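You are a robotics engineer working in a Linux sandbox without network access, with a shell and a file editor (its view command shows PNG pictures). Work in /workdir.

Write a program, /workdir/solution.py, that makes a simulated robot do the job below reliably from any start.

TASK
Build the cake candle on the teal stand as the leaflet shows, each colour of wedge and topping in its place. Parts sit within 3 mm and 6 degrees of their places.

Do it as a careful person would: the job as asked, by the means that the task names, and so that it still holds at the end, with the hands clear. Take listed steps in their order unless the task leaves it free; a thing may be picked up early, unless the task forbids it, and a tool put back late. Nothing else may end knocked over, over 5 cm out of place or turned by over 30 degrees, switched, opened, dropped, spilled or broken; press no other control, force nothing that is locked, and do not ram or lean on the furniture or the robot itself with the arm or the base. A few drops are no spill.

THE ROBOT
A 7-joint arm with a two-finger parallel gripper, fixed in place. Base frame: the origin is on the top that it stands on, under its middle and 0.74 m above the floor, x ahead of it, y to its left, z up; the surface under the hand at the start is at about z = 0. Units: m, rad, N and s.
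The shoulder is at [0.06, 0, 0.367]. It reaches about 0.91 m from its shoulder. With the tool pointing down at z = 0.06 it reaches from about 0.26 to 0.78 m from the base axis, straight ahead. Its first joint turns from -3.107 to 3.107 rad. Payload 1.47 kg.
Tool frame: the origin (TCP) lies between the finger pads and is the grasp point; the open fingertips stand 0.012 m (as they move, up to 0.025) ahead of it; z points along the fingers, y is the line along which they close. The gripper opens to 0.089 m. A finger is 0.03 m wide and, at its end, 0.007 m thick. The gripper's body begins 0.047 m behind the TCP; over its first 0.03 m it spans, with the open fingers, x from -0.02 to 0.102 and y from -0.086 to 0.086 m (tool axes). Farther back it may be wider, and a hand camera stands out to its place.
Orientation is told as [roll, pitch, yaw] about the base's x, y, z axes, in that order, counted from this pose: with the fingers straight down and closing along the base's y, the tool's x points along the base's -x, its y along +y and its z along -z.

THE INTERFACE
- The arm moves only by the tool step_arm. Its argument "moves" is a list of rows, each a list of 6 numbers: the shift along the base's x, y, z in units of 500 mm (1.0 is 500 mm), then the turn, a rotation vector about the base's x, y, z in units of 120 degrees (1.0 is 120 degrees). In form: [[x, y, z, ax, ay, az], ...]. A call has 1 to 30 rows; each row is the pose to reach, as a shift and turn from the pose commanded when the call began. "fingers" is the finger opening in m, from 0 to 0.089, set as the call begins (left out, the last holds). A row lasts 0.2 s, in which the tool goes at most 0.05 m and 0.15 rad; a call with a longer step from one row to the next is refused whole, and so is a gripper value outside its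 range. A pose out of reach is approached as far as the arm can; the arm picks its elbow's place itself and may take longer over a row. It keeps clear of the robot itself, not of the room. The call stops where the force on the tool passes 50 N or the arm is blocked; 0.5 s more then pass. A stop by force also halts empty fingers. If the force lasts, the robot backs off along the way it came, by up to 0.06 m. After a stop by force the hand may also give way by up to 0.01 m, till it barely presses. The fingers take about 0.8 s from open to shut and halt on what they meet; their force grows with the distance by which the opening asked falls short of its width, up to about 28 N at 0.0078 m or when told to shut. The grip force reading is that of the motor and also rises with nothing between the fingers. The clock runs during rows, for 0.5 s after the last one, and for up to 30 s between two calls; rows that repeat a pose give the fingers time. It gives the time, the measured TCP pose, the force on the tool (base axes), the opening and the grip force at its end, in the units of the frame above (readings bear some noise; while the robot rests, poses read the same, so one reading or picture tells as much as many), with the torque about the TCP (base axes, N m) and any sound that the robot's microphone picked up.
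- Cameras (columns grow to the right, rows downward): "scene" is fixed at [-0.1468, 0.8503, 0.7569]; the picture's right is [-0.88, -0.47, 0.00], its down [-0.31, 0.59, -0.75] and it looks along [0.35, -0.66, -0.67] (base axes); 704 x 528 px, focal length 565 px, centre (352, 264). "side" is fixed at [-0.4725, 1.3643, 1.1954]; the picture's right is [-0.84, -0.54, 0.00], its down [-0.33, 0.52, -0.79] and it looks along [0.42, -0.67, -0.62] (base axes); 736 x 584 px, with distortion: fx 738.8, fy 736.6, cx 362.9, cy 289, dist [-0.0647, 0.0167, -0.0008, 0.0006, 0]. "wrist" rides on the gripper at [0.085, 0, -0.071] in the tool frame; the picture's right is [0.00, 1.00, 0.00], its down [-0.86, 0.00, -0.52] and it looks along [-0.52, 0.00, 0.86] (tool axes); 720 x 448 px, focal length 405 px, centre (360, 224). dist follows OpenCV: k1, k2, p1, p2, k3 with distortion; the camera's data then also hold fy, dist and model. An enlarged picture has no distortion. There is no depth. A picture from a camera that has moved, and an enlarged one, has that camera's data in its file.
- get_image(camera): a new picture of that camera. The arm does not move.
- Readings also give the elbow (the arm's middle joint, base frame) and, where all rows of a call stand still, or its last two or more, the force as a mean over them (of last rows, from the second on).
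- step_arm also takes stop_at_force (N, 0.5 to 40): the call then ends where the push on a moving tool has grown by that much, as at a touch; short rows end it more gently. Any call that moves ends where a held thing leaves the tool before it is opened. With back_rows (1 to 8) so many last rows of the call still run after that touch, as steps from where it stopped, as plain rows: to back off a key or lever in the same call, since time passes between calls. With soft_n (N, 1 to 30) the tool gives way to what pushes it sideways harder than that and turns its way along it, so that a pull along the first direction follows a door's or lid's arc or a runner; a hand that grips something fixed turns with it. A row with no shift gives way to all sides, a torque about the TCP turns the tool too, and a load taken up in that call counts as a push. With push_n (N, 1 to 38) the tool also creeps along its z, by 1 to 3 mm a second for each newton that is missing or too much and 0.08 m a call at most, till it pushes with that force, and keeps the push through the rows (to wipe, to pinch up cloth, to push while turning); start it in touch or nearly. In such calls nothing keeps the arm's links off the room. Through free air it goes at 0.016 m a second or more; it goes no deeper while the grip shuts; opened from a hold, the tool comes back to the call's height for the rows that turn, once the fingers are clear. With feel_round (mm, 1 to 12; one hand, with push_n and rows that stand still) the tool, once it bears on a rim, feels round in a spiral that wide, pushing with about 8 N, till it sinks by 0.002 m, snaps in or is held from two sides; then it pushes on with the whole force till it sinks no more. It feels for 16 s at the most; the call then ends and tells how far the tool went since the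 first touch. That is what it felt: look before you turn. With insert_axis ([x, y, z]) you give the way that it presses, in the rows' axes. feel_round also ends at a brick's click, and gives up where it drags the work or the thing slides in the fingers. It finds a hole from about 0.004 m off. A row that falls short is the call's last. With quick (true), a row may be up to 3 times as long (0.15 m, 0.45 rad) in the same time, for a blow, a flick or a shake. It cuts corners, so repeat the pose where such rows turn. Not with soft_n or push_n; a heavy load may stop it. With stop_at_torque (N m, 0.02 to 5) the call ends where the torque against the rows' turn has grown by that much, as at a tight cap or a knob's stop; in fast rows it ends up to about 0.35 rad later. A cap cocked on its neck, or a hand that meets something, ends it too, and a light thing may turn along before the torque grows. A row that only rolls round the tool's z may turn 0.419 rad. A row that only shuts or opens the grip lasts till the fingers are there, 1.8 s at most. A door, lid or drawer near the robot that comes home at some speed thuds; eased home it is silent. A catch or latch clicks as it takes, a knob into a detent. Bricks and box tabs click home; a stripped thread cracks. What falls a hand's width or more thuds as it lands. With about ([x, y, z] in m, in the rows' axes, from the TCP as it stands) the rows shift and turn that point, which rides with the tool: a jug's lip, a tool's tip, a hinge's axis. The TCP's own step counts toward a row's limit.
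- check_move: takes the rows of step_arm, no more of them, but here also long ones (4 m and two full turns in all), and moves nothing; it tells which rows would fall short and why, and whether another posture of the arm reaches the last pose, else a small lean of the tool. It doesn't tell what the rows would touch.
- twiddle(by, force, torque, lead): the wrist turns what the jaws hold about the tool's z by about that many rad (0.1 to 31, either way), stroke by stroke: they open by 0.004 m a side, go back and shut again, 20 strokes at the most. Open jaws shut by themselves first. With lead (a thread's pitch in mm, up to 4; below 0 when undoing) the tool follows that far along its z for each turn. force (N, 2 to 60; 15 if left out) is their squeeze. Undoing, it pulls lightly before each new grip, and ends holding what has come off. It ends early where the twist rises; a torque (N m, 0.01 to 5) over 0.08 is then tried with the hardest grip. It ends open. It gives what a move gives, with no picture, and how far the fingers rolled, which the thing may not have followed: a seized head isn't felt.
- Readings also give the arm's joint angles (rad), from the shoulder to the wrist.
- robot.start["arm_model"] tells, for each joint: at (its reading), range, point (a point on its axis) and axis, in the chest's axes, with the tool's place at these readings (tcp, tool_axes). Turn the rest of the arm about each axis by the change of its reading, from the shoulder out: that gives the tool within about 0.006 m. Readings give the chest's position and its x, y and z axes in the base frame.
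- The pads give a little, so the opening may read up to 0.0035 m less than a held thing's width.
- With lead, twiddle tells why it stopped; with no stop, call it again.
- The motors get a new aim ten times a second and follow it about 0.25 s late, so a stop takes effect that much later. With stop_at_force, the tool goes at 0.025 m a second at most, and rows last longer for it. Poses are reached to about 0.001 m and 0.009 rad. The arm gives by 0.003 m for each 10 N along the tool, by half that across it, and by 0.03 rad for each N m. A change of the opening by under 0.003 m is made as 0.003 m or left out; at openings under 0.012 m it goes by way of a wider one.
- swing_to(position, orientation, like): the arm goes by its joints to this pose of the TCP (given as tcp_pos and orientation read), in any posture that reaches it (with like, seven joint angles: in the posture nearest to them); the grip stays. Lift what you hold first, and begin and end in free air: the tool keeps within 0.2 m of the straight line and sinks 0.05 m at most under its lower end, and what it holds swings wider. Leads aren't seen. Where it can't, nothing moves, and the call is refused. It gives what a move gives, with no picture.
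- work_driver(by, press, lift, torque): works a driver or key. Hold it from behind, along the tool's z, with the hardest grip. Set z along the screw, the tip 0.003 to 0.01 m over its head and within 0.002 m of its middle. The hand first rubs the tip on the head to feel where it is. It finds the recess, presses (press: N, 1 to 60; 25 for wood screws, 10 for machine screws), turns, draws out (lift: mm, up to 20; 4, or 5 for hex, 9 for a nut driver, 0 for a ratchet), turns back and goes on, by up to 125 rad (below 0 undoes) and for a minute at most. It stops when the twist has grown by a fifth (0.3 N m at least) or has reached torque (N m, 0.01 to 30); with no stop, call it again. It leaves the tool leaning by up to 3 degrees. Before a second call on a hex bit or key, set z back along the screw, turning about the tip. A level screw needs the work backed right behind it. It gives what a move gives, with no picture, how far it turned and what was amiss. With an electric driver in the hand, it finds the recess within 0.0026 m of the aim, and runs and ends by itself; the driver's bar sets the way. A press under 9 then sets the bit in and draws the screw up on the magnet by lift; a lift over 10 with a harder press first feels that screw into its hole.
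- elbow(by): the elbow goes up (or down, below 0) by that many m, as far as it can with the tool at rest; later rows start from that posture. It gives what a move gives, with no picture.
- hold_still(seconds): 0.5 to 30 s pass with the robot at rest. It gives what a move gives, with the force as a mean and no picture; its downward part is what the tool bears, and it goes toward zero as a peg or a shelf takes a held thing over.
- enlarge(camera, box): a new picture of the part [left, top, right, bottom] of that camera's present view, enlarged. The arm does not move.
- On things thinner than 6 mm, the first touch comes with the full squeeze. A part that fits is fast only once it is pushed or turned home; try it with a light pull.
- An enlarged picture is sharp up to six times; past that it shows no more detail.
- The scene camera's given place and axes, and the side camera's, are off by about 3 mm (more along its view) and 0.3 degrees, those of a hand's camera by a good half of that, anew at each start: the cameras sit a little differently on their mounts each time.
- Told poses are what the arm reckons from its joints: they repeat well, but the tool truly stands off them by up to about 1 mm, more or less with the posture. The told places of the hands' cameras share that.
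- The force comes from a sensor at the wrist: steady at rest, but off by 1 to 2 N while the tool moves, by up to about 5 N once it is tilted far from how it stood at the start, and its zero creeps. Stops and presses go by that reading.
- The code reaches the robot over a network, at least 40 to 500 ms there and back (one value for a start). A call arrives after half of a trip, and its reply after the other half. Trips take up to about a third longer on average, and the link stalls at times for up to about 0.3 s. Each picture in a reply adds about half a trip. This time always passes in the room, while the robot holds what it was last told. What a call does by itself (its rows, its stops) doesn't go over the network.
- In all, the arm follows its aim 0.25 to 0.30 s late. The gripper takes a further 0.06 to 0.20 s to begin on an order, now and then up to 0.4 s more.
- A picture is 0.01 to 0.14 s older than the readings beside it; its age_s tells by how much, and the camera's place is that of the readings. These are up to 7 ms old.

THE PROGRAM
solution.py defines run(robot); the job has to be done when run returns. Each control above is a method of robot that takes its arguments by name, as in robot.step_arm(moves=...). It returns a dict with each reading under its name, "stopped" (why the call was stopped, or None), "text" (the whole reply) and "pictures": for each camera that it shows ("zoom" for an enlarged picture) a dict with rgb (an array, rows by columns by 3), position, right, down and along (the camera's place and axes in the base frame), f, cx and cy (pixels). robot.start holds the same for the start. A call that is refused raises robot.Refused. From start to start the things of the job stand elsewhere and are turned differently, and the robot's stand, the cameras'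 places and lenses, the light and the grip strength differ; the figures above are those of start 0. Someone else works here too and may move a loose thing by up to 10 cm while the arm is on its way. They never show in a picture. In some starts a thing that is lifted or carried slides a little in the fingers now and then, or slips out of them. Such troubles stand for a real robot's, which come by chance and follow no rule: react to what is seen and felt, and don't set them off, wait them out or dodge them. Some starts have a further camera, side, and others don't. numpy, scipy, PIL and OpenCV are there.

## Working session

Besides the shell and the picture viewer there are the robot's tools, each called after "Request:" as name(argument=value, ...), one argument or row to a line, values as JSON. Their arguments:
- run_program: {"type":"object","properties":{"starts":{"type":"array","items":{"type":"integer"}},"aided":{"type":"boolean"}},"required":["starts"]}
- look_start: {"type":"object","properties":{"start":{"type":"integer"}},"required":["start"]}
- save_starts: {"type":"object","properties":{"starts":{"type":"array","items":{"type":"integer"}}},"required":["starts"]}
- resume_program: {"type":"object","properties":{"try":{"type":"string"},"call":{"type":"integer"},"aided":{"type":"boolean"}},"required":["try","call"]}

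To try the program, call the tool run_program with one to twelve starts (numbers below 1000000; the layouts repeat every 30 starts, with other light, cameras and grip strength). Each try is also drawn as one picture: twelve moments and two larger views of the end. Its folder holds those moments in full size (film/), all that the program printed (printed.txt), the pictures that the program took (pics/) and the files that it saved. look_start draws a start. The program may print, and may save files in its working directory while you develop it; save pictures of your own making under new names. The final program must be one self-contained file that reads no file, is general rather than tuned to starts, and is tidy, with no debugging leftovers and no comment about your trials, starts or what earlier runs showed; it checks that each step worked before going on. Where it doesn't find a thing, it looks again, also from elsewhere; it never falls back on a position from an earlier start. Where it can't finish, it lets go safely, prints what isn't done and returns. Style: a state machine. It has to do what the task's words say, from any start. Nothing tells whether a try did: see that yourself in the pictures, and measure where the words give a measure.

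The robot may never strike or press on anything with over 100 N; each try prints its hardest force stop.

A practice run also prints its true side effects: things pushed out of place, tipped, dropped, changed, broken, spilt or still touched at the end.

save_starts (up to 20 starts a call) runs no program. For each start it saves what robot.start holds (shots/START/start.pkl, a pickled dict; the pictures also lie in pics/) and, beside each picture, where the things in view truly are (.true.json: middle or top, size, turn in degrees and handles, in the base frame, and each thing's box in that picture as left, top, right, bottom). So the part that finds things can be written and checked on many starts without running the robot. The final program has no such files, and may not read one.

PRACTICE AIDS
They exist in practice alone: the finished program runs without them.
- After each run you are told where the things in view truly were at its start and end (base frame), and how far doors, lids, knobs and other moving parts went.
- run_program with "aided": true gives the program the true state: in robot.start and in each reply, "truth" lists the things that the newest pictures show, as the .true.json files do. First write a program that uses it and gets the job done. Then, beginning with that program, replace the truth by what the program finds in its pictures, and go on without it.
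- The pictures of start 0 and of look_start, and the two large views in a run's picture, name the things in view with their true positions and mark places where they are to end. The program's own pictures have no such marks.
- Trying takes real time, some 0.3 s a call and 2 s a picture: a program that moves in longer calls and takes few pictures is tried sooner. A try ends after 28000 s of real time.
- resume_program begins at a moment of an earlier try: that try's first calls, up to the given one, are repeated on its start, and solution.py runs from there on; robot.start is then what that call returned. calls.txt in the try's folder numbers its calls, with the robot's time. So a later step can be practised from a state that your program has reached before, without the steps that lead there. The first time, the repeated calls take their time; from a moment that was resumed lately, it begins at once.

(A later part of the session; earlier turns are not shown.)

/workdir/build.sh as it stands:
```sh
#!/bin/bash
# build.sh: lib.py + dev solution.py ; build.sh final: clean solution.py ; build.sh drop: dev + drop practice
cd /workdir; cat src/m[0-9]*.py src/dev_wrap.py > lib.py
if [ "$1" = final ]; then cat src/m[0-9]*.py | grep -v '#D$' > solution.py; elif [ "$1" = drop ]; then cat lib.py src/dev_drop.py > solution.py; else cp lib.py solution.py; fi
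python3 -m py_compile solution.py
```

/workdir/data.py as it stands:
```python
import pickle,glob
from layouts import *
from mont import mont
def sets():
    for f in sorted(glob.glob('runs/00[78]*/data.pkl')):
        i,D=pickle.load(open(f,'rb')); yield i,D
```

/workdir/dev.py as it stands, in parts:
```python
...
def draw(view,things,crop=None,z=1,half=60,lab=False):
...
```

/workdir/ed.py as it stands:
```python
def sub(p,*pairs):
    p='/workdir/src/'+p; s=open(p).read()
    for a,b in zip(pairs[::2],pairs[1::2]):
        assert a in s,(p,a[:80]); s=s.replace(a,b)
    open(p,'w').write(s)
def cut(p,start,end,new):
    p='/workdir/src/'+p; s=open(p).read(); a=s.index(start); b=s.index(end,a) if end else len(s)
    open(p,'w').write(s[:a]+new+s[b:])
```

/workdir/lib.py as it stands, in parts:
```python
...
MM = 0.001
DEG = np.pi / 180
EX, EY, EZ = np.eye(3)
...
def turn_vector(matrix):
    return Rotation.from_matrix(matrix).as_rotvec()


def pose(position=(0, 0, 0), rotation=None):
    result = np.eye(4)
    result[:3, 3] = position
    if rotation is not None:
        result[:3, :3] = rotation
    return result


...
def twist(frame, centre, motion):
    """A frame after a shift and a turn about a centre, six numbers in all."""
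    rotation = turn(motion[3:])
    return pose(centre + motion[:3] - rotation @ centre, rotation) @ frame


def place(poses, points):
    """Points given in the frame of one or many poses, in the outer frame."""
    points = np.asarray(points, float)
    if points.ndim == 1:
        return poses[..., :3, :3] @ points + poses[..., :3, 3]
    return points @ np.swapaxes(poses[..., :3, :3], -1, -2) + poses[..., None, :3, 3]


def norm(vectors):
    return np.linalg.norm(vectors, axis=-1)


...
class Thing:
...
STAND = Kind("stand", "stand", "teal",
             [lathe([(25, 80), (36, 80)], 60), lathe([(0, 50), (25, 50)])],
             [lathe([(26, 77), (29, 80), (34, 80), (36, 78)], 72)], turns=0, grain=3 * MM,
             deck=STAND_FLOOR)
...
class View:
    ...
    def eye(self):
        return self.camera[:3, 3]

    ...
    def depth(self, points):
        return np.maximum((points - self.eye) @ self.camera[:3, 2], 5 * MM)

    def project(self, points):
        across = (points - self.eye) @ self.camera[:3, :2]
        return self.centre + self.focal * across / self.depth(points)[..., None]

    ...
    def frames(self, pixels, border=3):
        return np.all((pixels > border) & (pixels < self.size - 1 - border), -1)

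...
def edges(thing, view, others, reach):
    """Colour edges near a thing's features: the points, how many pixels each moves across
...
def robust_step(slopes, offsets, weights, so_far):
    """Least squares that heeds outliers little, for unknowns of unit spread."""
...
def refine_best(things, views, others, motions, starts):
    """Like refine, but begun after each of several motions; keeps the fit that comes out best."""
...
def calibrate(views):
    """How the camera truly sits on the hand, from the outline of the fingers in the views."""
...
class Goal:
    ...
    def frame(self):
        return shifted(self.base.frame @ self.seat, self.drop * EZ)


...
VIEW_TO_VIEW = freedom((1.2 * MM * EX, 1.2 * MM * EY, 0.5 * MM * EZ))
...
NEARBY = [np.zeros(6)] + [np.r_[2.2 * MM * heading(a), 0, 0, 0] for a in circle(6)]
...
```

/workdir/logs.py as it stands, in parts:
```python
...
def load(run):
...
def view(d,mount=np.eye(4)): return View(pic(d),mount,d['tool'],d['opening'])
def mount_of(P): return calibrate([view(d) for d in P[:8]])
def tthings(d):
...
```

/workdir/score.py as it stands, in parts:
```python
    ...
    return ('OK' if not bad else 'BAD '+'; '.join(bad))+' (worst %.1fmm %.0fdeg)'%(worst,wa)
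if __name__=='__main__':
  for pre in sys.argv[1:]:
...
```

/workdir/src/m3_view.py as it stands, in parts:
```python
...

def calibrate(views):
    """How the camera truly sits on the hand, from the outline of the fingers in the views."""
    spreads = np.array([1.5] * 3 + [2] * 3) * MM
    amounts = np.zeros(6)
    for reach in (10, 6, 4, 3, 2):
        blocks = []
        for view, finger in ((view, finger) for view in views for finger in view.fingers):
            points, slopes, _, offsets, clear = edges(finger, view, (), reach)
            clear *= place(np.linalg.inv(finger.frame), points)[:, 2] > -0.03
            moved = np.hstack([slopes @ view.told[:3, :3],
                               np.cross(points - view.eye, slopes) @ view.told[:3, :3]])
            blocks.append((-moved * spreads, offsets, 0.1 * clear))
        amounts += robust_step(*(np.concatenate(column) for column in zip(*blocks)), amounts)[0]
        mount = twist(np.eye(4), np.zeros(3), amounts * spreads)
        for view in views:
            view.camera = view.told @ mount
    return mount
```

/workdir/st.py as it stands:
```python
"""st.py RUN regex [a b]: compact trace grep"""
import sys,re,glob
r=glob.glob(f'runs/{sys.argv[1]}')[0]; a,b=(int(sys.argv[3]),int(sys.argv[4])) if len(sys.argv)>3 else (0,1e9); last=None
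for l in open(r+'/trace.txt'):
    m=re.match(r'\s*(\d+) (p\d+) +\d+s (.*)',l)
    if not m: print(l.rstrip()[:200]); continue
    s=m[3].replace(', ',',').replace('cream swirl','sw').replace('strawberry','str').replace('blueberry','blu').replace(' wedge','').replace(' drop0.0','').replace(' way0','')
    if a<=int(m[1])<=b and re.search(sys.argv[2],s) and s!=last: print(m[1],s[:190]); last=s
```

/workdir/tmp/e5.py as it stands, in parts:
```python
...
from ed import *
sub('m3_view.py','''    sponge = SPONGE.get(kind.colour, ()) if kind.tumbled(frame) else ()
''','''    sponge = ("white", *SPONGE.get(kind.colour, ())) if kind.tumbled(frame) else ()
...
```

```bash
cd /workdir && python3 st.py 016_start57 'plan|SLIP|TOUCH|STOP|no route|divert|short|misfit|stirred|refind' | cut -c1-130 | head -120
```

```text
27 refind 0.61 [-3.0,0.0,0.0]
27 plan <pink [427,351,24] t0 y-115 ERR [2.3,1.6,-0.5] t0 dy-1.0> 0 <cost0.4 w48 op64 place10 goal [496,180,29] t0> None
40 short -1.53 [-0.0,-0.5,-1.53]
44 misfit False [1.63,0.01] <pink [498,180,53] t0 y135 ERR [0.9,-2.0,-1.1] t0 dy-0.1>
47 misfit False [5.73,0.99] <pink [495,183,54] t0 y136 ERR [-2.3,0.7,-0.5] t0 dy0.8>
47 plan <pink [495,183,54] t0 y136 ERR [-2.3,0.7,-0.5] t0 dy0.8> 0 <cost0.1 w48 op64 place0 goal [499,179,30] t0> None
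60 short -1.23 [0.05,0.15,-1.23]
64 misfit True [1.16,0.17] <pink [498,179,53] t0 y135 ERR [1.0,-2.7,-1.1] t0 dy-0.3>
64 plan <brown [558,348,23] t0 y-41 ERR [-0.4,0.3,-0.5] t0 dy-0.3> 2 <cost0.6 w48 op64 place0 goal [487,133,29] t0> None
75 divert [0.46,0.41,0.0]
81 short -1.19 [-0.02,0.28,-1.19]
88 plan <brown [457,404,23] t0 y-165 ERR [-1.8,1.4,-0.5] t0 dy-0.9> 2 <cost1.1 w48 op64 place0 goal [487,141,29] t0> None
102 short -2.58 [-0.72,-0.07,-2.58]
106 misfit False [1.44,0.27] <brown [485,139,53] t0 y-165 ERR [0.2,3.3,-1.2] t0 dy0.1>
109 misfit False [6.41,0.43] <brown [482,135,54] t0 y-166 ERR [-2.6,-0.8,-0.5] t0 dy-0.6>
109 plan <brown [482,135,54] t0 y-166 ERR [-2.6,-0.8,-0.5] t0 dy-0.6> 2 <cost1.3 w48 op64 place0 goal [486,141,30] t0> None
122 short -1.67 [0.47,0.87,-1.67]
126 misfit False [2.17,0.71] <brown [484,138,53] t0 y-164 ERR [0.4,3.3,-1.1] t0 dy1.5>
129 misfit False [3.89,3.9] <brown [483,137,54] t4 y-166 ERR [-1.2,2.3,-0.3] t0 dy0.5>
129 plan <brown [483,137,54] t4 y-166 ERR [-1.2,2.3,-0.3] t0 dy0.5> 2 <cost1.7 w48 op64 place2 goal [485,140,30] t0> None
142 short -1.31 [0.4,0.54,-1.31]
146 misfit True [2.29,2.4] <brown [483,137,53] t0 y-163 ERR [0.2,2.4,-1.0] t0 dy2.2>
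146 plan <yellow [752,231,23] t0 y163 ERR [0.6,-1.1,-0.5] t0 dy0.0> 4 <cost1.3 w48 op64 place10 goal [517,107,29] t0> None
161 short 2.87 [0.13,0.4,2.87]
167 short 3.01 [0.66,0.38,3.01]
173 short 1.30 [-0.3,-0.81,1.3]
177 misfit True [0.98,0.1] <yellow [514,105,53] t0 y-105 ERR [-1.6,2.8,-1.3] t0 dy-0.3>
177 plan <pink [252,27,23] t0 y-19 ERR [-1.0,0.5,-0.5] t0 dy-1.1> 6 <cost2.4 w48 op64 way20 place20 goal [559,118,29] t0> None
191 short 0.43 [0.42,0.59,0.43]
195 misfit True [0.38,0.16] <pink [558,115,52] t0 y-45 ERR [-2.8,-0.1,-1.6] t0 dy-0.0>
195 plan <brown [353,102,24] t0 y89 ERR [-0.9,-0.8,-0.5] t0 dy-0.5> 8 <cost0.9 w48 op64 place0 goal [570,160,29] t0> None
209 short 0.24 [1.28,-0.54,0.24]
213 misfit True [0.3,0.65] <brown [569,160,53] t0 y14 ERR [-3.9,0.3,-1.3] t0 dy-0.8>
213 plan <yellow [460,2,23] t0 y80 ERR [-1.9,-0.5,-0.5] t0 dy-0.6> 10 <cost8.3 w48 op64 place45 goal [537,193,29] t0> None
227 short -0.98 [0.27,-0.46,-0.98]
231 misfit False [1.41,0.32] <yellow [539,190,53] t0 y75 ERR [-2.6,-2.0,-1.2] t0 dy-0.5>
234 misfit False [1.51,0.02] <yellow [540,195,53] t0 y75 ERR [-2.0,3.2,-0.7] t0 dy-0.1>
234 plan <yellow [540,195,53] t0 y75 ERR [-2.0,3.2,-0.7] t0 dy-0.1> 10 <cost10.6 w48 op64 place45 goal [538,195,30] t0> None
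248 short -1.52 [0.42,0.15,-1.52]
252 misfit True [1.2,0.25] <yellow [538,192,52] t0 y75 ERR [-2.5,-0.9,-2.0] t0 dy-0.4>
252 plan <candle [375,292,45] t0 y0 ERR [3.3,2.4,0.0] t0> 12 <cost0.3 w42 op58 place0 goal [526,146,29] t0> None
266 short -0.62 [0.2,-0.03,-0.62]
270 misfit False [1.18,0.0] <candle [527,147,75] t0 y-135 ERR [-1.1,2.2,-0.3] t0>
273 misfit True [0.8,0.0] <candle [526,145,74] t0 y-135 ERR [-1.9,-0.3,-0.5] t0>
288 plan <str [477,263,18] t0 y0 ERR [1.2,-3.3,-0.5] t0> 1 <cost0.9 w23 op39 place0 goal [490,182,61] t0> None
301 short -1.34 [0.77,-0.1,-1.34]
305 misfit True [1.29,0.0] <str [494,185,78] t0 y135 ERR [2.2,0.2,-1.1] t0>
305 misfit False [3.59,0.45] <brown [573,160,54] t0 y14 ERR [0.3,0.4,-0.4] t0 dy-0.6>
305 plan <brown [573,160,54] t0 y14 ERR [0.3,0.4,-0.4] t0 dy-0.6> 8 None None
308 misfit False [7.94,1.46] <brown [571,161,54] t0 y13 ERR [-2.4,1.4,0.2] t0 dy-1.6>
308 plan <brown [571,161,54] t0 y13 ERR [-2.4,1.4,0.2] t0 dy-1.6> 8 None None
312 misfit False [3.87,0.78] <brown [570,161,52] t0 y14 ERR [-3.0,0.9,-2.5] t0 dy-0.9>
312 plan <brown [570,161,52] t0 y14 ERR [-3.0,0.9,-2.5] t0 dy-0.9> 8 None None
316 misfit False [3.8,0.55] <brown [572,163,53] t0 y14 ERR [-1.3,2.9,-0.7] t0 dy-0.7>
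316 plan <brown [572,163,53] t0 y14 ERR [-1.3,2.9,-0.7] t0 dy-0.7> 8 None None
320 misfit False [3.74,1.08] <brown [571,158,54] t0 y14 ERR [-1.8,-1.9,0.1] t0 dy-1.2>
320 plan <brown [571,158,54] t0 y14 ERR [-1.8,-1.9,0.1] t0 dy-1.2> 8 None None
323 misfit False [2.62,0.53] <brown [571,159,53] t0 y14 ERR [-2.4,-0.8,-0.8] t0 dy-0.7>
333 plan <sw [274,-149,16] t0 y-36 ERR [1.9,0.0,-0.5] t0> 3 <cost3.8 w23 op39 place10 goal [476,132,61] t0> None
346 short 0.51 [0.18,-0.11,0.51]
350 misfit True [1.36,0.0] <sw [480,133,77] t0 y-165 ERR [3.2,-0.7,-1.5] t0>
350 misfit False [3.66,0.12] <brown [573,159,53] t0 y15 ERR [0.4,-0.5,-0.8] t0 dy-0.3>
350 misfit False [2.82,0.4] <yellow [541,192,53] t0 y74 ERR [1.3,-1.2,-0.8] t0 dy-0.6>
350 misfit False [3.04,0.0] <candle [530,145,74] t0 y-135 ERR [1.7,-0.1,-0.9] t0>
350 misfit False [3.66,0.12] <brown [573,159,53] t0 y15 ERR [0.4,-0.5,-0.8] t0 dy-0.3>
350 misfit False [2.82,0.4] <yellow [541,192,53] t0 y74 ERR [1.3,-1.2,-0.8] t0 dy-0.6>
350 misfit False [3.04,0.0] <candle [530,145,74] t0 y-135 ERR [1.7,-0.1,-0.9] t0>
350 plan <yellow [541,192,53] t0 y74 ERR [1.3,-1.2,-0.8] t0 dy-0.6> 10 None None
353 misfit False [3.66,0.12] <brown [570,159,52] t0 y15 ERR [-2.9,-1.1,-2.0] t0 dy-0.3>
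353 misfit False [2.84,0.24] <yellow [538,192,52] t0 y75 ERR [-1.9,-1.1,-2.0] t0 dy-0.4>
353 misfit False [3.04,0.0] <candle [526,144,73] t0 y-135 ERR [-1.6,-0.7,-2.1] t0>
353 plan <yellow [538,192,52] t0 y75 ERR [-1.9,-1.1,-2.0] t0 dy-0.4> 10 None None
357 misfit False [3.66,0.12] <brown [573,162,54] t0 y15 ERR [0.3,1.5,-0.0] t0 dy-0.3>
357 misfit False [2.52,0.23] <yellow [541,194,54] t0 y75 ERR [1.5,0.7,-0.0] t0 dy-0.4>
357 misfit False [3.04,0.0] <candle [530,147,75] t0 y-135 ERR [1.6,1.9,-0.1] t0>
357 plan <yellow [541,194,54] t0 y75 ERR [1.5,0.7,-0.0] t0 dy-0.4> 10 None None
361 misfit False [3.66,0.12] <brown [573,157,54] t0 y15 ERR [-0.3,-2.8,-0.4] t0 dy-0.3>
361 misfit False [3.81,0.17] <yellow [541,192,54] t0 y75 ERR [0.9,-0.6,-0.4] t0 dy-0.3>
361 misfit False [3.04,0.0] <candle [529,143,74] t0 y-135 ERR [0.9,-2.4,-0.5] t0>
361 plan <yellow [541,192,54] t0 y75 ERR [0.9,-0.6,-0.4] t0 dy-0.3> 10 None None
364 misfit False [3.66,0.12] <brown [570,162,53] t0 y15 ERR [-2.8,2.3,-1.1] t0 dy-0.3>
364 misfit False [3.21,0.19] <yellow [538,195,53] t0 y75 ERR [-2.3,1.7,-1.1] t0 dy0.0>
364 misfit False [3.04,0.0] <candle [526,148,74] t0 y-135 ERR [-1.5,2.7,-1.2] t0>
364 plan <candle [526,148,74] t0 y-135 ERR [-1.5,2.7,-1.2] t0> 12 <cost0.5 w42 op58 place0 goal [529,150,29] t0> None
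377 short -1.36 [0.43,0.14,-1.36]
381 misfit False [2.25,0.97] <brown [571,160,54] t0 y16 ERR [-2.9,0.4,-0.5] t0 dy0.8>
381 misfit False [3.38,0.25] <yellow [537,192,54] t0 y75 ERR [-3.1,-0.6,-0.5] t0 dy-0.4>
381 misfit False [1.16,0.0] <candle [529,147,74] t0 y-135 ERR [-3.1,0.2,-0.9] t0>
381 misfit False [2.25,0.97] <brown [571,160,54] t0 y16 ERR [-2.9,0.4,-0.5] t0 dy0.8>
381 misfit False [3.38,0.25] <yellow [537,192,54] t0 y75 ERR [-3.1,-0.6,-0.5] t0 dy-0.4>
381 misfit False [1.16,0.0] <candle [529,147,74] t0 y-135 ERR [-3.1,0.2,-0.9] t0>
384 misfit False [2.25,0.97] <brown [574,159,55] t0 y16 ERR [-0.5,-1.1,1.0] t0 dy0.8>
384 misfit False [3.38,0.25] <yellow [539,191,55] t0 y75 ERR [-0.7,-2.1,1.0] t0 dy-0.4>
384 misfit False [1.89,0.0] <candle [532,146,76] t0 y-135 ERR [0.2,-1.0,0.7] t0>
384 plan <candle [532,146,76] t0 y-135 ERR [0.2,-1.0,0.7] t0> 12 <cost0.5 w42 op58 place10 goal [530,146,32] t0> None
396 short 34.88 [-0.48,0.53,34.88]
401 short 36.99 [0.35,-0.07,36.99]
406 short 34.22 [-0.43,0.05,34.22]
411 short 36.81 [0.01,0.05,36.81]
416 short 36.82 [0.34,-0.08,36.82]
422 short -1.39 [0.16,0.23,-1.39]
426 misfit False [3.29,0.0] <sw [474,134,77] t0 y-165 ERR [-2.7,0.1,-1.2] t0>
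426 misfit False [1.94,1.46] <brown [571,160,54] t0 y16 ERR [-2.8,0.1,-0.5] t0 dy1.3>
426 misfit False [3.68,0.39] <yellow [537,192,54] t0 y74 ERR [-3.3,-0.7,-0.5] t0 dy-0.5>
426 misfit True [1.81,0.0] <candle [529,147,75] t0 y-135 ERR [-3.0,0.6,-0.0] t0>
426 misfit False [3.29,0.0] <sw [474,134,77] t0 y-165 ERR [-2.7,0.1,-1.2] t0>
426 misfit False [1.94,1.46] <brown [571,160,54] t0 y16 ERR [-2.8,0.1,-0.5] t0 dy1.3>
426 misfit False [3.68,0.39] <yellow [537,192,54] t0 y74 ERR [-3.3,-0.7,-0.5] t0 dy-0.5>
429 misfit False [1.94,1.46] <brown [573,163,54] t0 y16 ERR [-1.1,2.6,-0.4] t0 dy1.3>
429 misfit False [3.68,0.39] <yellow [538,195,54] t0 y74 ERR [-1.6,1.8,-0.4] t0 dy-0.5>
432 misfit False [1.94,1.46] <brown [573,163,54] t0 y16 ERR [-1.1,2.6,-0.5] t0 dy1.3>
432 misfit False [3.68,0.39] <yellow [538,195,54] t0 y74 ERR [-1.6,1.8,-0.5] t0 dy-0.5>
436 misfit False [1.94,1.46] <brown [571,162,55] t0 y16 ERR [-2.6,2.1,0.7] t0 dy1.3>
436 misfit False [3.68,0.39] <yellow [537,194,55] t0 y74 ERR [-3.1,1.2,0.7] t0 dy-0.5>
439 misfit False [1.94,1.46] <brown [576,161,55] t0 y16 ERR [1.7,1.0,0.7] t0 dy1.3>
439 misfit False [3.68,0.39] <yellow [541,193,55] t0 y74 ERR [1.1,0.1,0.7] t0 dy-0.5>
439 plan <sw [476,133,81] t77 y-120 ERR [-0.8,-1.3,3.3] t0> 3 <cost9.0 w23 op39 place77 goal [480,135,62] t0> None
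461 short 8.52 [-0.05,0.5,8.52]
467 short 8.91 [-0.22,0.35,8.91]
473 short 8.20 [0.21,-0.39,8.2]
```

```bash
cd /workdir && cat logs.py lab.py ov.py | head -120; python3 st.py 016_start57 'survey|rack|cake|refind' 0 110 | cut -c1-200
```

```text
from dev import *
from lib import _name,_TRUE
from scipy.spatial.transform import Rotation
def load(run):
    log=pickle.load(open(f'runs/{run}/log.pkl','rb')); out=[]; last=log[0][2]
    for n,(name,kw,r) in enumerate(log[1:],1):
        if isinstance(r,str): continue
        if 'tcp_pos' in r: last=r
        for k,p in (r.get('pictures') or {}).items():
            tool=pose(last['tcp_pos'],Rotation.from_euler('xyz',last['orientation']).as_matrix()@TOOL_DOWN)
            out.append(dict(n=n,cam=k,raw=p,tool=tool,opening=last['opening'],truth=r.get('truth') or [],grip=last['grasp_force']))
    return out
def pic(d): return {**d['raw'],'rgb':cv2.imdecode(d['raw']['rgb'],1)}
def view(d,mount=np.eye(4)): return View(pic(d),mount,d['tool'],d['opening'])
def mount_of(P): return calibrate([view(d) for d in P[:8]])
def tthings(d):
    out=[]
    for t in d['truth']:
        n=_name(t)
        if n is None: continue
        kind={'stand':STAND,'rack':RACK,'leaflet':LEAFLET}.get(n) or KINDS[n]
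        f=flat_pose(*t['centre'],t['yaw']*DEG)@pose(-(kind.corners.min(0)+kind.corners.max(0))/2)
        if t['tilt']<3:
            lv=np.array([0,.03,.0611,.1]); k=np.argmin(abs(lv-f[2,3]))
            if abs(lv[k]-f[2,3])<.0015: f[2,3]=lv[k]
        th=Thing(kind,f); th.tilt=t['tilt']; out.append(th)
    return out
"""lab.py RUN x,y,z n n ...: crops round a point, picture and labels"""
from logs import *
import sys
P=load(sys.argv[1]); M=mount_of(P); p=np.array([float(x) for x in sys.argv[2].split(',')])*MM; T=[]
for n in sys.argv[3:]:
    d=[d for d in P if d['n']==int(n)][0]; v=view(d,M)
    T.append(np.vstack([draw(v,[],p,2,55),draw(v,[],p,2,55,True)]))
cv2.imwrite('tmp/a.png',np.hstack(T))
from logs import *
import sys
tiles=[]
for spec in sys.argv[1:]:
    run,ns=spec.split(':'); P=load(run); M=mount_of(P); print(run,(M[:3,3]/MM).round(2),(turn_vector(M[:3,:3])/DEG).round(2))
    for n in ns.split(','):
        d=[d for d in P if d['n']==int(n)][0]; v=view(d,M); im=draw(v,[t for t in tthings(d) if t.tilt<3]+v.fingers); cv2.putText(im,run[-2:]+':'+n,(5,15),0,.5,(0,0,255),1); tiles.append(im)
if len(tiles)%2: tiles.append(tiles[0]*0)
cv2.imwrite('tmp/a.png',np.vstack([np.hstack(tiles[i:i+2]) for i in range(0,len(tiles),2)]))
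9 survey [0.24,0.36,0.53] <stand [532,148,18] t0 y0> None
11 survey [0.51,0.15,0.49] <stand [532,148,18] t0 y0 ERR [1.5,0.1,0.0] t0 dy135.0> <leaflet [764,-55,132] t0 y-135 ERR [3.7,-1.8,-0.5] t0 dy0.1>
13 survey [0.45,-0.15,0.49] <stand [532,148,18] t0 y0> <leaflet [764,-55,132] t0 y-135>
16 survey [0.6,0.48,0.52] <stand [532,148,18] t0 y0> <leaflet [764,-55,132] t0 y-135>
19 survey [0.54,-0.12,0.49] <stand [532,148,18] t0 y0> <leaflet [763,-55,133] t0 y-135 ERR [2.9,-2.4,-0.5] t0 dy0.3>
22 survey [0.27,0.63,0.49] <stand [532,148,18] t0 y0> <leaflet [764,-55,133] t0 y-135>
25 rack <rack [486,-92,9] t0 y-135 ERR [-2.1,0.2,0.0] t0 dy-0.1>
27 refind 0.61 [-3.0,0.0,0.0]
27 cake 0.91 [0.45,-1.08,-0.81] <stand [529,147,17] t0 y0 ERR [-1.0,-1.0,-0.8] t0 dy135.0>
37 cake 0.69 [-1.38,0.09,-0.63] <stand [528,147,17] t0 y-135 ERR [-2.4,-0.9,-0.6] t0 dy-0.2>
44 cake 0.78 [3.85,-1.24,-0.29] <stand [531,146,18] t0 y-135 ERR [1.5,-2.2,-0.3] t0 dy-0.2>
44 cake 0.79 [0.12,-0.15,-0.58] <stand [532,146,17] t0 y-135 ERR [1.7,-2.3,-0.6] t0 dy-0.2>
47 cake 0.21 [0.24,-0.17,-0.06] <stand [532,145,18] t0 y-135 ERR [1.9,-2.5,-0.1] t0 dy-0.2>
50 cake 0.70 [-3.59,0.52,-0.83] <stand [528,146,17] t0 y-135 ERR [-1.9,-1.8,-0.8] t0 dy-0.2>
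57 cake 0.74 [-0.62,0.04,-0.73] <stand [527,146,17] t0 y-135 ERR [-2.5,-1.8,-0.7] t0 dy-0.2>
64 cake 0.78 [3.95,-0.73,-0.29] <stand [531,145,18] t0 y-135 ERR [1.4,-2.5,-0.3] t0 dy-0.2>
64 cake 0.80 [0.13,-0.12,-0.56] <stand [532,145,17] t0 y-135 ERR [1.6,-2.6,-0.6] t0 dy-0.2>
75 cake 0.16 [-1.4,3.06,-0.0] <stand [530,148,18] t0 y-135 ERR [0.2,0.4,-0.0] t0 dy-0.2>
86 rack <rack [487,-89,9] t0 y45 ERR [-0.9,2.8,0.0] t0 dy-0.1>
88 cake 0.60 [0.03,4.71,0.06] <stand [532,150,18] t0 y-135 ERR [1.7,2.1,0.1] t0 dy-0.2>
88 cake 0.59 [0.12,0.83,-0.72] <stand [532,151,17] t0 y-135 ERR [1.8,2.9,-0.7] t0 dy-0.2>
99 cake 0.55 [-3.87,-0.96,-0.69] <stand [528,151,17] t0 y-135 ERR [-2.1,3.5,-0.7] t0 dy-0.2>
106 cake 0.78 [3.03,0.82,-0.89] <stand [531,152,17] t0 y-135 ERR [0.9,4.3,-0.9] t0 dy-0.2>
106 cake 0.82 [-0.06,-0.11,-0.72] <stand [531,153,17] t0 y-135 ERR [1.0,4.5,-0.7] t0 dy-0.2>
109 cake 0.32 [0.18,-0.79,0.29] <stand [531,152,18] t0 y-135 ERR [1.1,3.7,0.3] t0 dy-0.2>
```

```bash
cd /workdir && cat > tmp/m1.py <<'E'
import sys; sys.path.insert(0,'/workdir')
from logs import *
def true_mount(P,M,nmax=40):
    D_=[d for d in P if d['cam']=='wrist' and d['truth']][::max(1,len(P)//nmax)]
    V=[view(d,M) for d in D_]; TT=[[t for t in tthings(d) if t.tilt<1 and t.kind.family in('wedge','stand','rack','candle') and t.frame[2,3]<.035] for d in D_]
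    spreads=np.array([3]*3+[8]*3)*MM; am=np.r_[M[:3,3],turn_vector(M[:3,:3])]/spreads
    for reach in (8,5,3,2.5,2.5):
        B=[]
        for v,T in zip(V,TT):
            for t in T:
                if v.depth(t.middle)>.6 or not v.frames(v.project(t.middle)): continue
                pts,sl,_,off,cl=edges(t,v,[o for o in T if o is not t],reach)
                if not len(pts): continue
                mv=np.hstack([sl@v.told[:3,:3],np.cross(pts-v.eye,sl)@v.told[:3,:3]])
                B.append((-mv*spreads,off*0.5,0.01*cl))
        am+=robust_step(*(np.concatenate(c) for c in zip(*B)),am)[0]
        Mt=twist(np.eye(4),np.zeros(3),am*spreads)
        for v in V: v.camera=v.told@Mt
    return Mt
f=lambda M:str((M[:3,3]/MM).round(1))+str((turn_vector(M[:3,:3])/DEG).round(2))
if __name__=='__main__':
  for run in sys.argv[1:]:
    P=load(run); M=mount_of(P); Mt=true_mount(P,M)
    print(run,[k for k in P[0]['raw'] if k not in('rgb','position','right','down','along')],P[0]['raw']['f'],'fingers',f(M),'true',f(Mt),'diff',f(np.linalg.inv(Mt)@M),flush=True)
E
python3 tmp/m1.py 016_start{57,45,47,50,51,52,53,55,56,58,59,168} | sed "s/\['f', 'cx', 'cy'[^]]*\]//"
```

```text
016_start57  405.2 fingers [-0.7 -0.6 -5.5][-0.02 -0.02 -0.06] true [-1.  -1.3 -5.6][-0.02  0.05 -0.07] diff [0.2 0.8 0.2][-0.   -0.07  0.02]
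016_start45  405.2 fingers [ 0.3 -0.4 -1.6][-0.    0.01 -0.01] true [ 1.7 -1.4 -1.7][-0.31 -0.08  0.16] diff [-1.4  1.   0.1][ 0.31  0.09 -0.17]
016_start47  405.2 fingers [-0.5 -0.4 -1.2][ 0.01 -0.02 -0.01] true [-0.1 -1.1 -1.2][-0.11 -0.13 -0.04] diff [-0.3  0.7  0.1][0.12 0.11 0.04]
016_start50  405.2 fingers [-1.3  0.4 -0.9][-0.01 -0.02 -0.  ] true [-0.4 -1.   0.7][ 0.03 -0.   -0.07] diff [-0.9  1.3 -1.5][-0.03 -0.01  0.07]
016_start51  405.2 fingers [-0.  -0.8  0.4][ 0.01 -0.01 -0.07] true [ 0.3 -1.7  1.5][-0.11  0.08 -0.05] diff [-0.3  0.9 -1.1][ 0.12 -0.09 -0.02]
016_start52  405.2 fingers [-1.5 -0.5 -1.7][ 0.   -0.02  0.05] true [-1.2 -1.2 -2.5][-0.11  0.05  0.1 ] diff [-0.2  0.6  0.7][ 0.11 -0.07 -0.05]
016_start53  405.2 fingers [0.  0.8 0.4][-0.    0.   -0.01] true [-0.2  0.5  0.5][ 0.15  0.12 -0.01] diff [ 0.3  0.2 -0.1][-0.15 -0.11 -0.01]
016_start55  405.2 fingers [-1.4  1.1  2.8][-0.01 -0.    0.03] true [-1.4  0.4  3.3][-0.14  0.04  0.23] diff [-0.1  0.8 -0.5][ 0.13 -0.04 -0.19]
016_start56  405.2 fingers [-0.2 -0.8  0.7][ 0.01  0.01 -0.01] true [ 0.2 -1.3  1.2][-0.07  0.04 -0.  ] diff [-0.3  0.5 -0.5][ 0.09 -0.03 -0.01]
016_start58  405.2 fingers [-0.3 -0.3 -2.2][-0.01 -0.01  0.02] true [ 0.1 -0.6 -2.1][-0.1   0.03  0.09] diff [-0.3  0.3 -0.1][ 0.09 -0.04 -0.07]
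016_start59  405.2 fingers [-0.1 -0.6  3.9][ 0.02 -0.02 -0.04] true [ 0.2 -0.5  5.3][-0.06 -0.16 -0.06] diff [-0.3 -0.1 -1.4][0.08 0.15 0.03]
016_start168  405.2 fingers [ 1.  -1.   1.1][0.01 0.02 0.01] true [ 0.4 -1.3  1.3][ 0.18  0.24 -0.04] diff [ 0.6  0.3 -0.2][-0.17 -0.23  0.05]
```

```bash
cd /workdir && python3 ov.py 016_start57:44,47,75,106
```

```text
016_start57 [-0.74 -0.56 -5.46] [-0.02 -0.02 -0.06]
```

View /workdir/tmp/a.png

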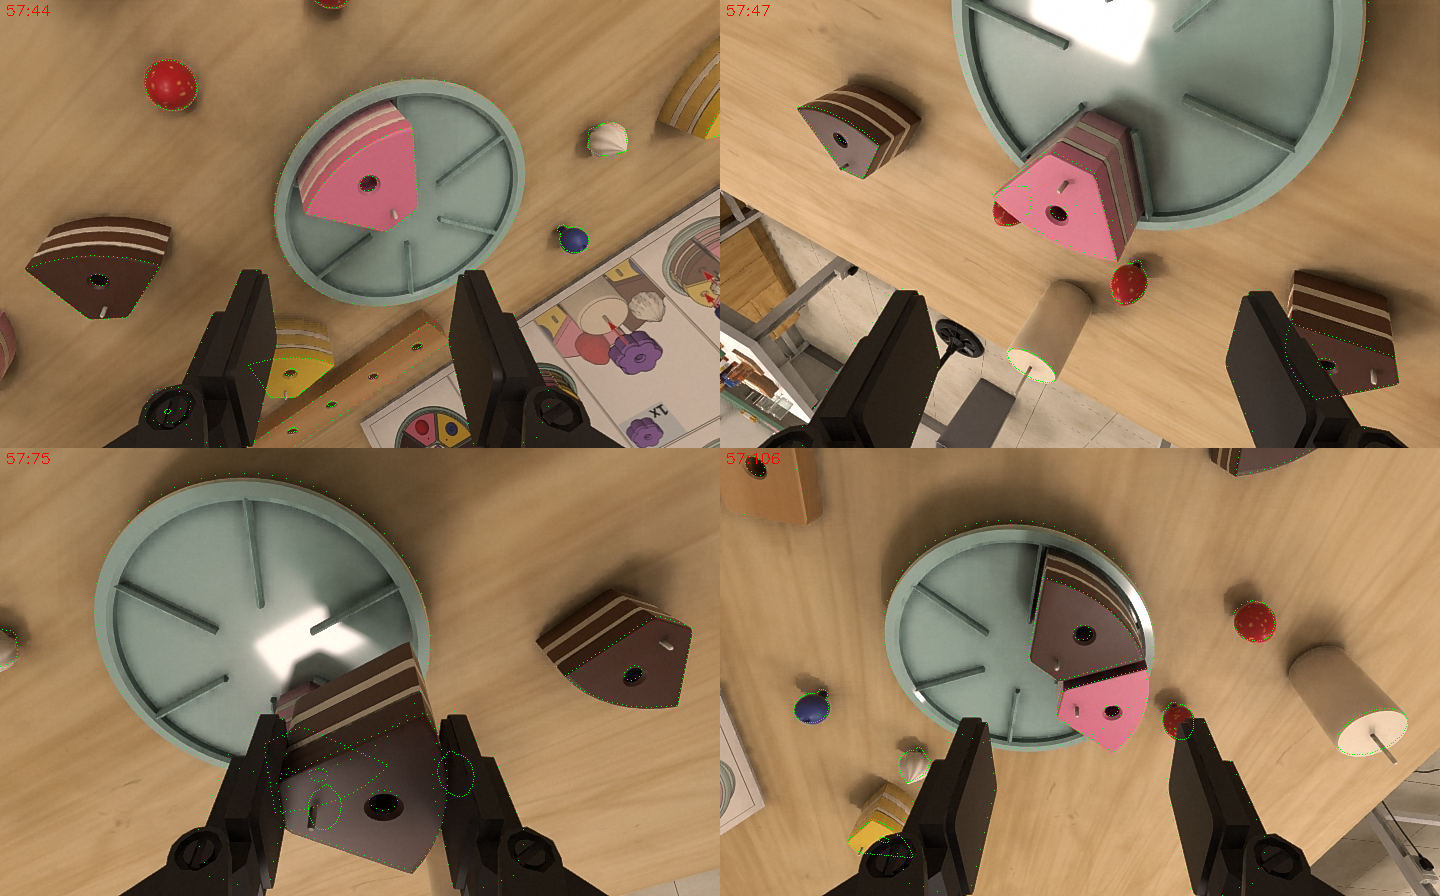

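```bash
cd /workdir && cat > tmp/m2.py <<'E'
import sys; sys.path.insert(0,'/workdir')
from logs import *
run=sys.argv[1]; P=load(run); M=mount_of(P); tiles=[]
for n in sys.argv[2:]:
    d=[d for d in P if d['n']==int(n)][0]; v=view(d,M); T=tthings(d); st=[t for t in T if t.kind is STAND][0]
    print(n,[ (t['centre'],t['size'],t['tilt']) for t in d['truth'] if 'stand' in t['name']], d['raw'].get('age_s'))
    for t in T:
        if t.kind.family in('stand','wedge','candle') and t.tilt<1 and v.frames(v.project(t.middle)) and v.depth(t.middle)<.4:
            c=Thing(t.kind,t.frame); q=refine_best([c],[v],[o for o in T if o is not t],VIEW_TO_VIEW*2,NEARBY); print('   ',t.kind.name,round(q,2),((c.middle-t.middle)/MM).round(1))
    tiles.append(draw(v,[st],st.middle,2,175))
cv2.imwrite('tmp/a.png',np.hstack(tiles))
E
python3 tmp/m2.py 016_start57 75 106; grep -n "def draw" -A14 dev.py
```

```text
75 [([0.53, 0.148, 0.018], [0.16, 0.16, 0.036], 0)] 0.023
    pink wedge 0.0 [0. 0. 0.]
    brown wedge 0.91 [-0.6  0.8  0.2]
    brown wedge 0.67 [-0.3  1.   0.4]
    candle 0.0 [0. 0. 0.]
    stand 0.72 [-0.3  1.7  1. ]
106 [([0.53, 0.148, 0.018], [0.16, 0.16, 0.036], 0)] 0.043
    pink wedge 0.88 [-0.1  0.9  0.2]
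    yellow wedge 0.0 [0. 0. 0.]
    brown wedge 0.74 [-0.1  1.2  0.2]
    candle 0.95 [0.1 1.6 0.4]
    stand 0.74 [0.8 1.9 0.6]
7:def draw(view,things,crop=None,z=1,half=60,lab=False):
8-    im=(PAL[view.labels] if lab else view.rgb[:,:,::-1]).copy(); o=np.zeros(2)
9-    if crop is not None:
10-        o=np.round(view.project(crop))-half
11-        im=cv2.warpAffine(im,np.array([[1,0,-o[0]],[0,1,-o[1]]],float),(2*half,2*half))
12-    im=cv2.resize(im,None,fx=z,fy=z,interpolation=cv2.INTER_CUBIC) if z!=1 else im
13-    for t in things:
14-        for pcs in [t.kind.painted]+[[h] for h in t.kind.holes]:
15-            for u in view.outline(t.frame,pcs,70 if pcs is t.kind.painted else 12)[1]:
16-                u=(u-o+.5)*z-.5
17-                if abs(u).max()<5000: cv2.circle(im,tuple(np.round(u).astype(int).tolist()),1 if z>1 else 0,(0,255,0),-1)
18-    return im
19-def true_things(i):
20-    L=layout(i); out=[]
21-    for n,p,yaw,tilt,h in L['parts']:
```

View /workdir/tmp/a.png

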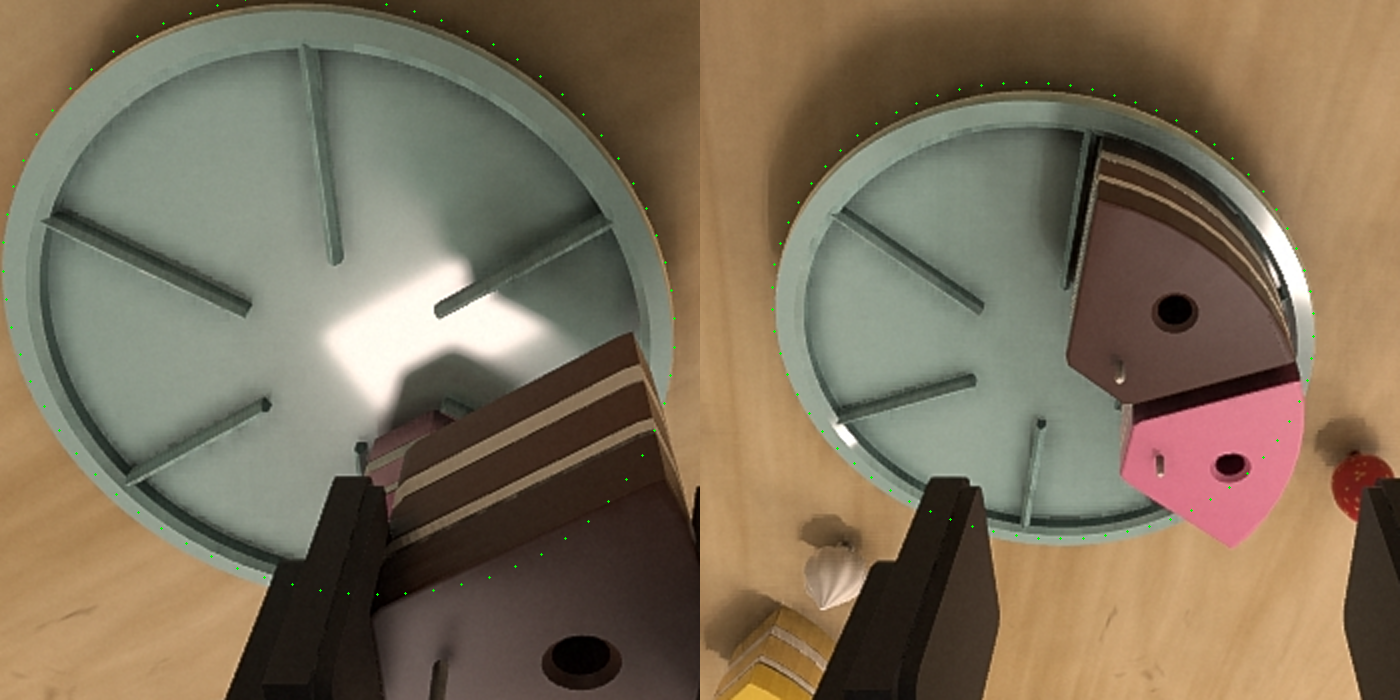

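```bash
cd /workdir && cat > tmp/m3.py <<'E'
import sys; sys.path.insert(0,'/workdir'); sys.path.insert(0,'/workdir/tmp')
from logs import *
from m1 import f
for run in sys.argv[1:]:
    P=load(run); M=np.eye(4); V=[view(P[0])]; G=[]; k=1; out=[]
    while len(V)<7:
        V.append(view(P[k],M)); k+=1
        if not G: G=[view(P[k],M),view(P[k+1],M)]; k+=2
        M=calibrate(V+G); out.append((M[:3,3]/MM).round(1).tolist())
    print(run,out[0],out[1],out[-2],out[-1],'offline',(mount_of(P)[:3,3]/MM).round(1))
E
python3 tmp/m3.py 016_start{57,45,47,50,51,52,53,55,56,58,59,168}
```

```text
016_start57 [-0.8, -0.8, -5.2] [-0.0, 0.1, -0.4] [-0.7, -0.6, -5.5] [0.0, 0.2, -0.6] offline [-0.7 -0.6 -5.5]
016_start45 [0.2, -0.6, -1.4] [0.2, -0.5, -1.5] [0.3, -0.4, -1.6] [0.3, -0.3, -1.6] offline [ 0.3 -0.4 -1.6]
016_start47 [-0.4, -0.9, -1.5] [-0.4, -0.8, -1.5] [-0.5, -0.4, -1.2] [-0.4, -0.3, -1.2] offline [-0.5 -0.4 -1.2]
016_start50 [-1.4, 0.4, -1.0] [-1.3, 0.3, -0.9] [-1.2, 0.4, -0.6] [-1.2, 0.2, -1.0] offline [-1.3  0.4 -0.9]
016_start51 [-0.4, -0.5, 1.2] [-0.4, -0.5, 1.2] [-0.0, -0.8, 0.4] [0.0, -1.0, 0.8] offline [-0.  -0.8  0.4]
016_start52 [-1.5, -0.6, -1.8] [-1.5, -0.5, -1.9] [-1.5, -0.5, -1.7] [-1.5, -0.5, -1.6] offline [-1.5 -0.5 -1.7]
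016_start53 [0.0, 0.9, 0.5] [0.0, 0.9, 0.4] [0.0, 0.8, 0.4] [0.1, 0.7, 0.4] offline [0.  0.8 0.4]
016_start55 [-1.5, 1.2, 2.7] [-1.4, 1.1, 2.7] [-1.4, 1.1, 2.7] [-1.4, 1.1, 2.7] offline [-1.4  1.1  2.8]
016_start56 [-0.3, -0.9, 0.8] [-0.2, -1.0, 0.4] [-0.2, -0.8, 0.7] [-0.2, -0.7, 0.6] offline [-0.2 -0.8  0.7]
016_start58 [-0.2, -0.5, -2.2] [-0.2, -0.6, -2.2] [-0.3, -0.3, -2.2] [-0.2, -0.4, -2.2] offline [-0.3 -0.3 -2.2]
016_start59 [-0.0, -0.6, 3.9] [-0.1, -0.6, 3.8] [-0.1, -0.5, 3.8] [-0.1, -0.6, 4.0] offline [-0.1 -0.6  3.9]
016_start168 [1.0, -0.6, 1.2] [1.0, -0.9, 1.1] [1.0, -1.0, 1.1] [1.0, -1.1, 1.1] offline [ 1.  -1.   1.1]
```

```bash
cd /workdir && python3 - <<'E'
from ed import *
cut('m3_view.py','def calibrate(',None,'''def calibrate(views):
    """How the camera truly sits on the hand, from the outline of the fingers in the views."""
    spreads = np.array([1.5, 1.5, 3, 2, 2, 2]) * MM

    def remount(amounts):
        mount = twist(np.eye(4), np.zeros(3), amounts * spreads)
        for view in views:
            view.camera = view.told @ mount
        return mount

    def finger_edges(view, finger, reach):
        points, slopes, _, offsets, clear = edges(finger, view, (), reach)
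        clear *= place(np.linalg.inv(finger.frame), points)[:, 2] > -0.03
        moved = np.hstack([slopes @ view.told[:3, :3],
                           np.cross(points - view.eye, slopes) @ view.told[:3, :3]])
        return -moved * spreads, offsets, 0.1 * clear

    fits = []
    for depth in (0, -1.7, 1.7):
        amounts = np.r_[depth * EZ, 0, 0, 0]
        for reach in (14, 10, 6, 4, 3, 2):
            remount(amounts)
            found = [finger_edges(view, finger, reach) for view in views for finger in view.fingers]
            step, trust = robust_step(*map(np.concatenate, zip(*found)), amounts)
            amounts += step
        fits.append((trust.sum(), amounts))
    return remount(max(fits, key=lambda fit: fit[0])[1])
''')
E
./build.sh; cat > tmp/m4.py <<'E'
import sys,time; sys.path.insert(0,'/workdir')
from logs import *
rng=np.random.default_rng(0)
for run in sys.argv[1:]:
    P=load(run); V=[view(d) for d in P[:9]]; t=time.time(); M=calibrate(V); t=time.time()-t; told=[v.told@M for v in V]; E=[]
    for k in range(6):
        e=rng.uniform(-1,1,3)*(3.5,3.5,9)*MM
        for v,c in zip(V,told): v.told=c@pose(-e)
        E.append(round(norm(calibrate(V)[:3,3]-e)/MM,1))
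    print(run,(M[:3,3]/MM).round(1),'%.1fs'%t,[float(x) for x in E],flush=True)
E
python3 tmp/m4.py 016_start{57,45,47,50,51,55,59,168}; python3 ov.py 016_start50:350,357,403,419
```

```text
016_start57 [-0.7 -0.5 -5.7] 0.4s [0.1, 8.6, 0.1, 0.2, 0.2, 0.1]
016_start45 [ 0.3 -0.3 -1.7] 0.2s [0.1, 0.0, 0.2, 0.2, 0.1, 0.1]
016_start47 [-0.4 -0.3 -1.3] 0.3s [0.2, 0.1, 0.1, 0.2, 0.1, 0.3]
016_start50 [-1.3  0.4 -0.9] 0.3s [0.2, 0.1, 0.1, 0.2, 0.3, 0.6]
016_start51 [ 0.1 -1.1  1. ] 0.3s [0.3, 0.3, 0.3, 0.3, 0.1, 0.5]
016_start55 [-1.4  1.1  2.8] 0.3s [0.2, 7.7, 7.4, 0.1, 0.2, 0.1]
016_start59 [-0.1 -0.6  4.1] 0.3s [0.1, 0.2, 0.1, 1.1, 0.1, 0.1]
016_start168 [ 1.  -1.1  1.1] 0.2s [0.1, 0.1, 0.1, 0.1, 0.1, 0.1]
016_start50 [-1.32  0.39 -0.91] [-0.   -0.02 -0.  ]
```

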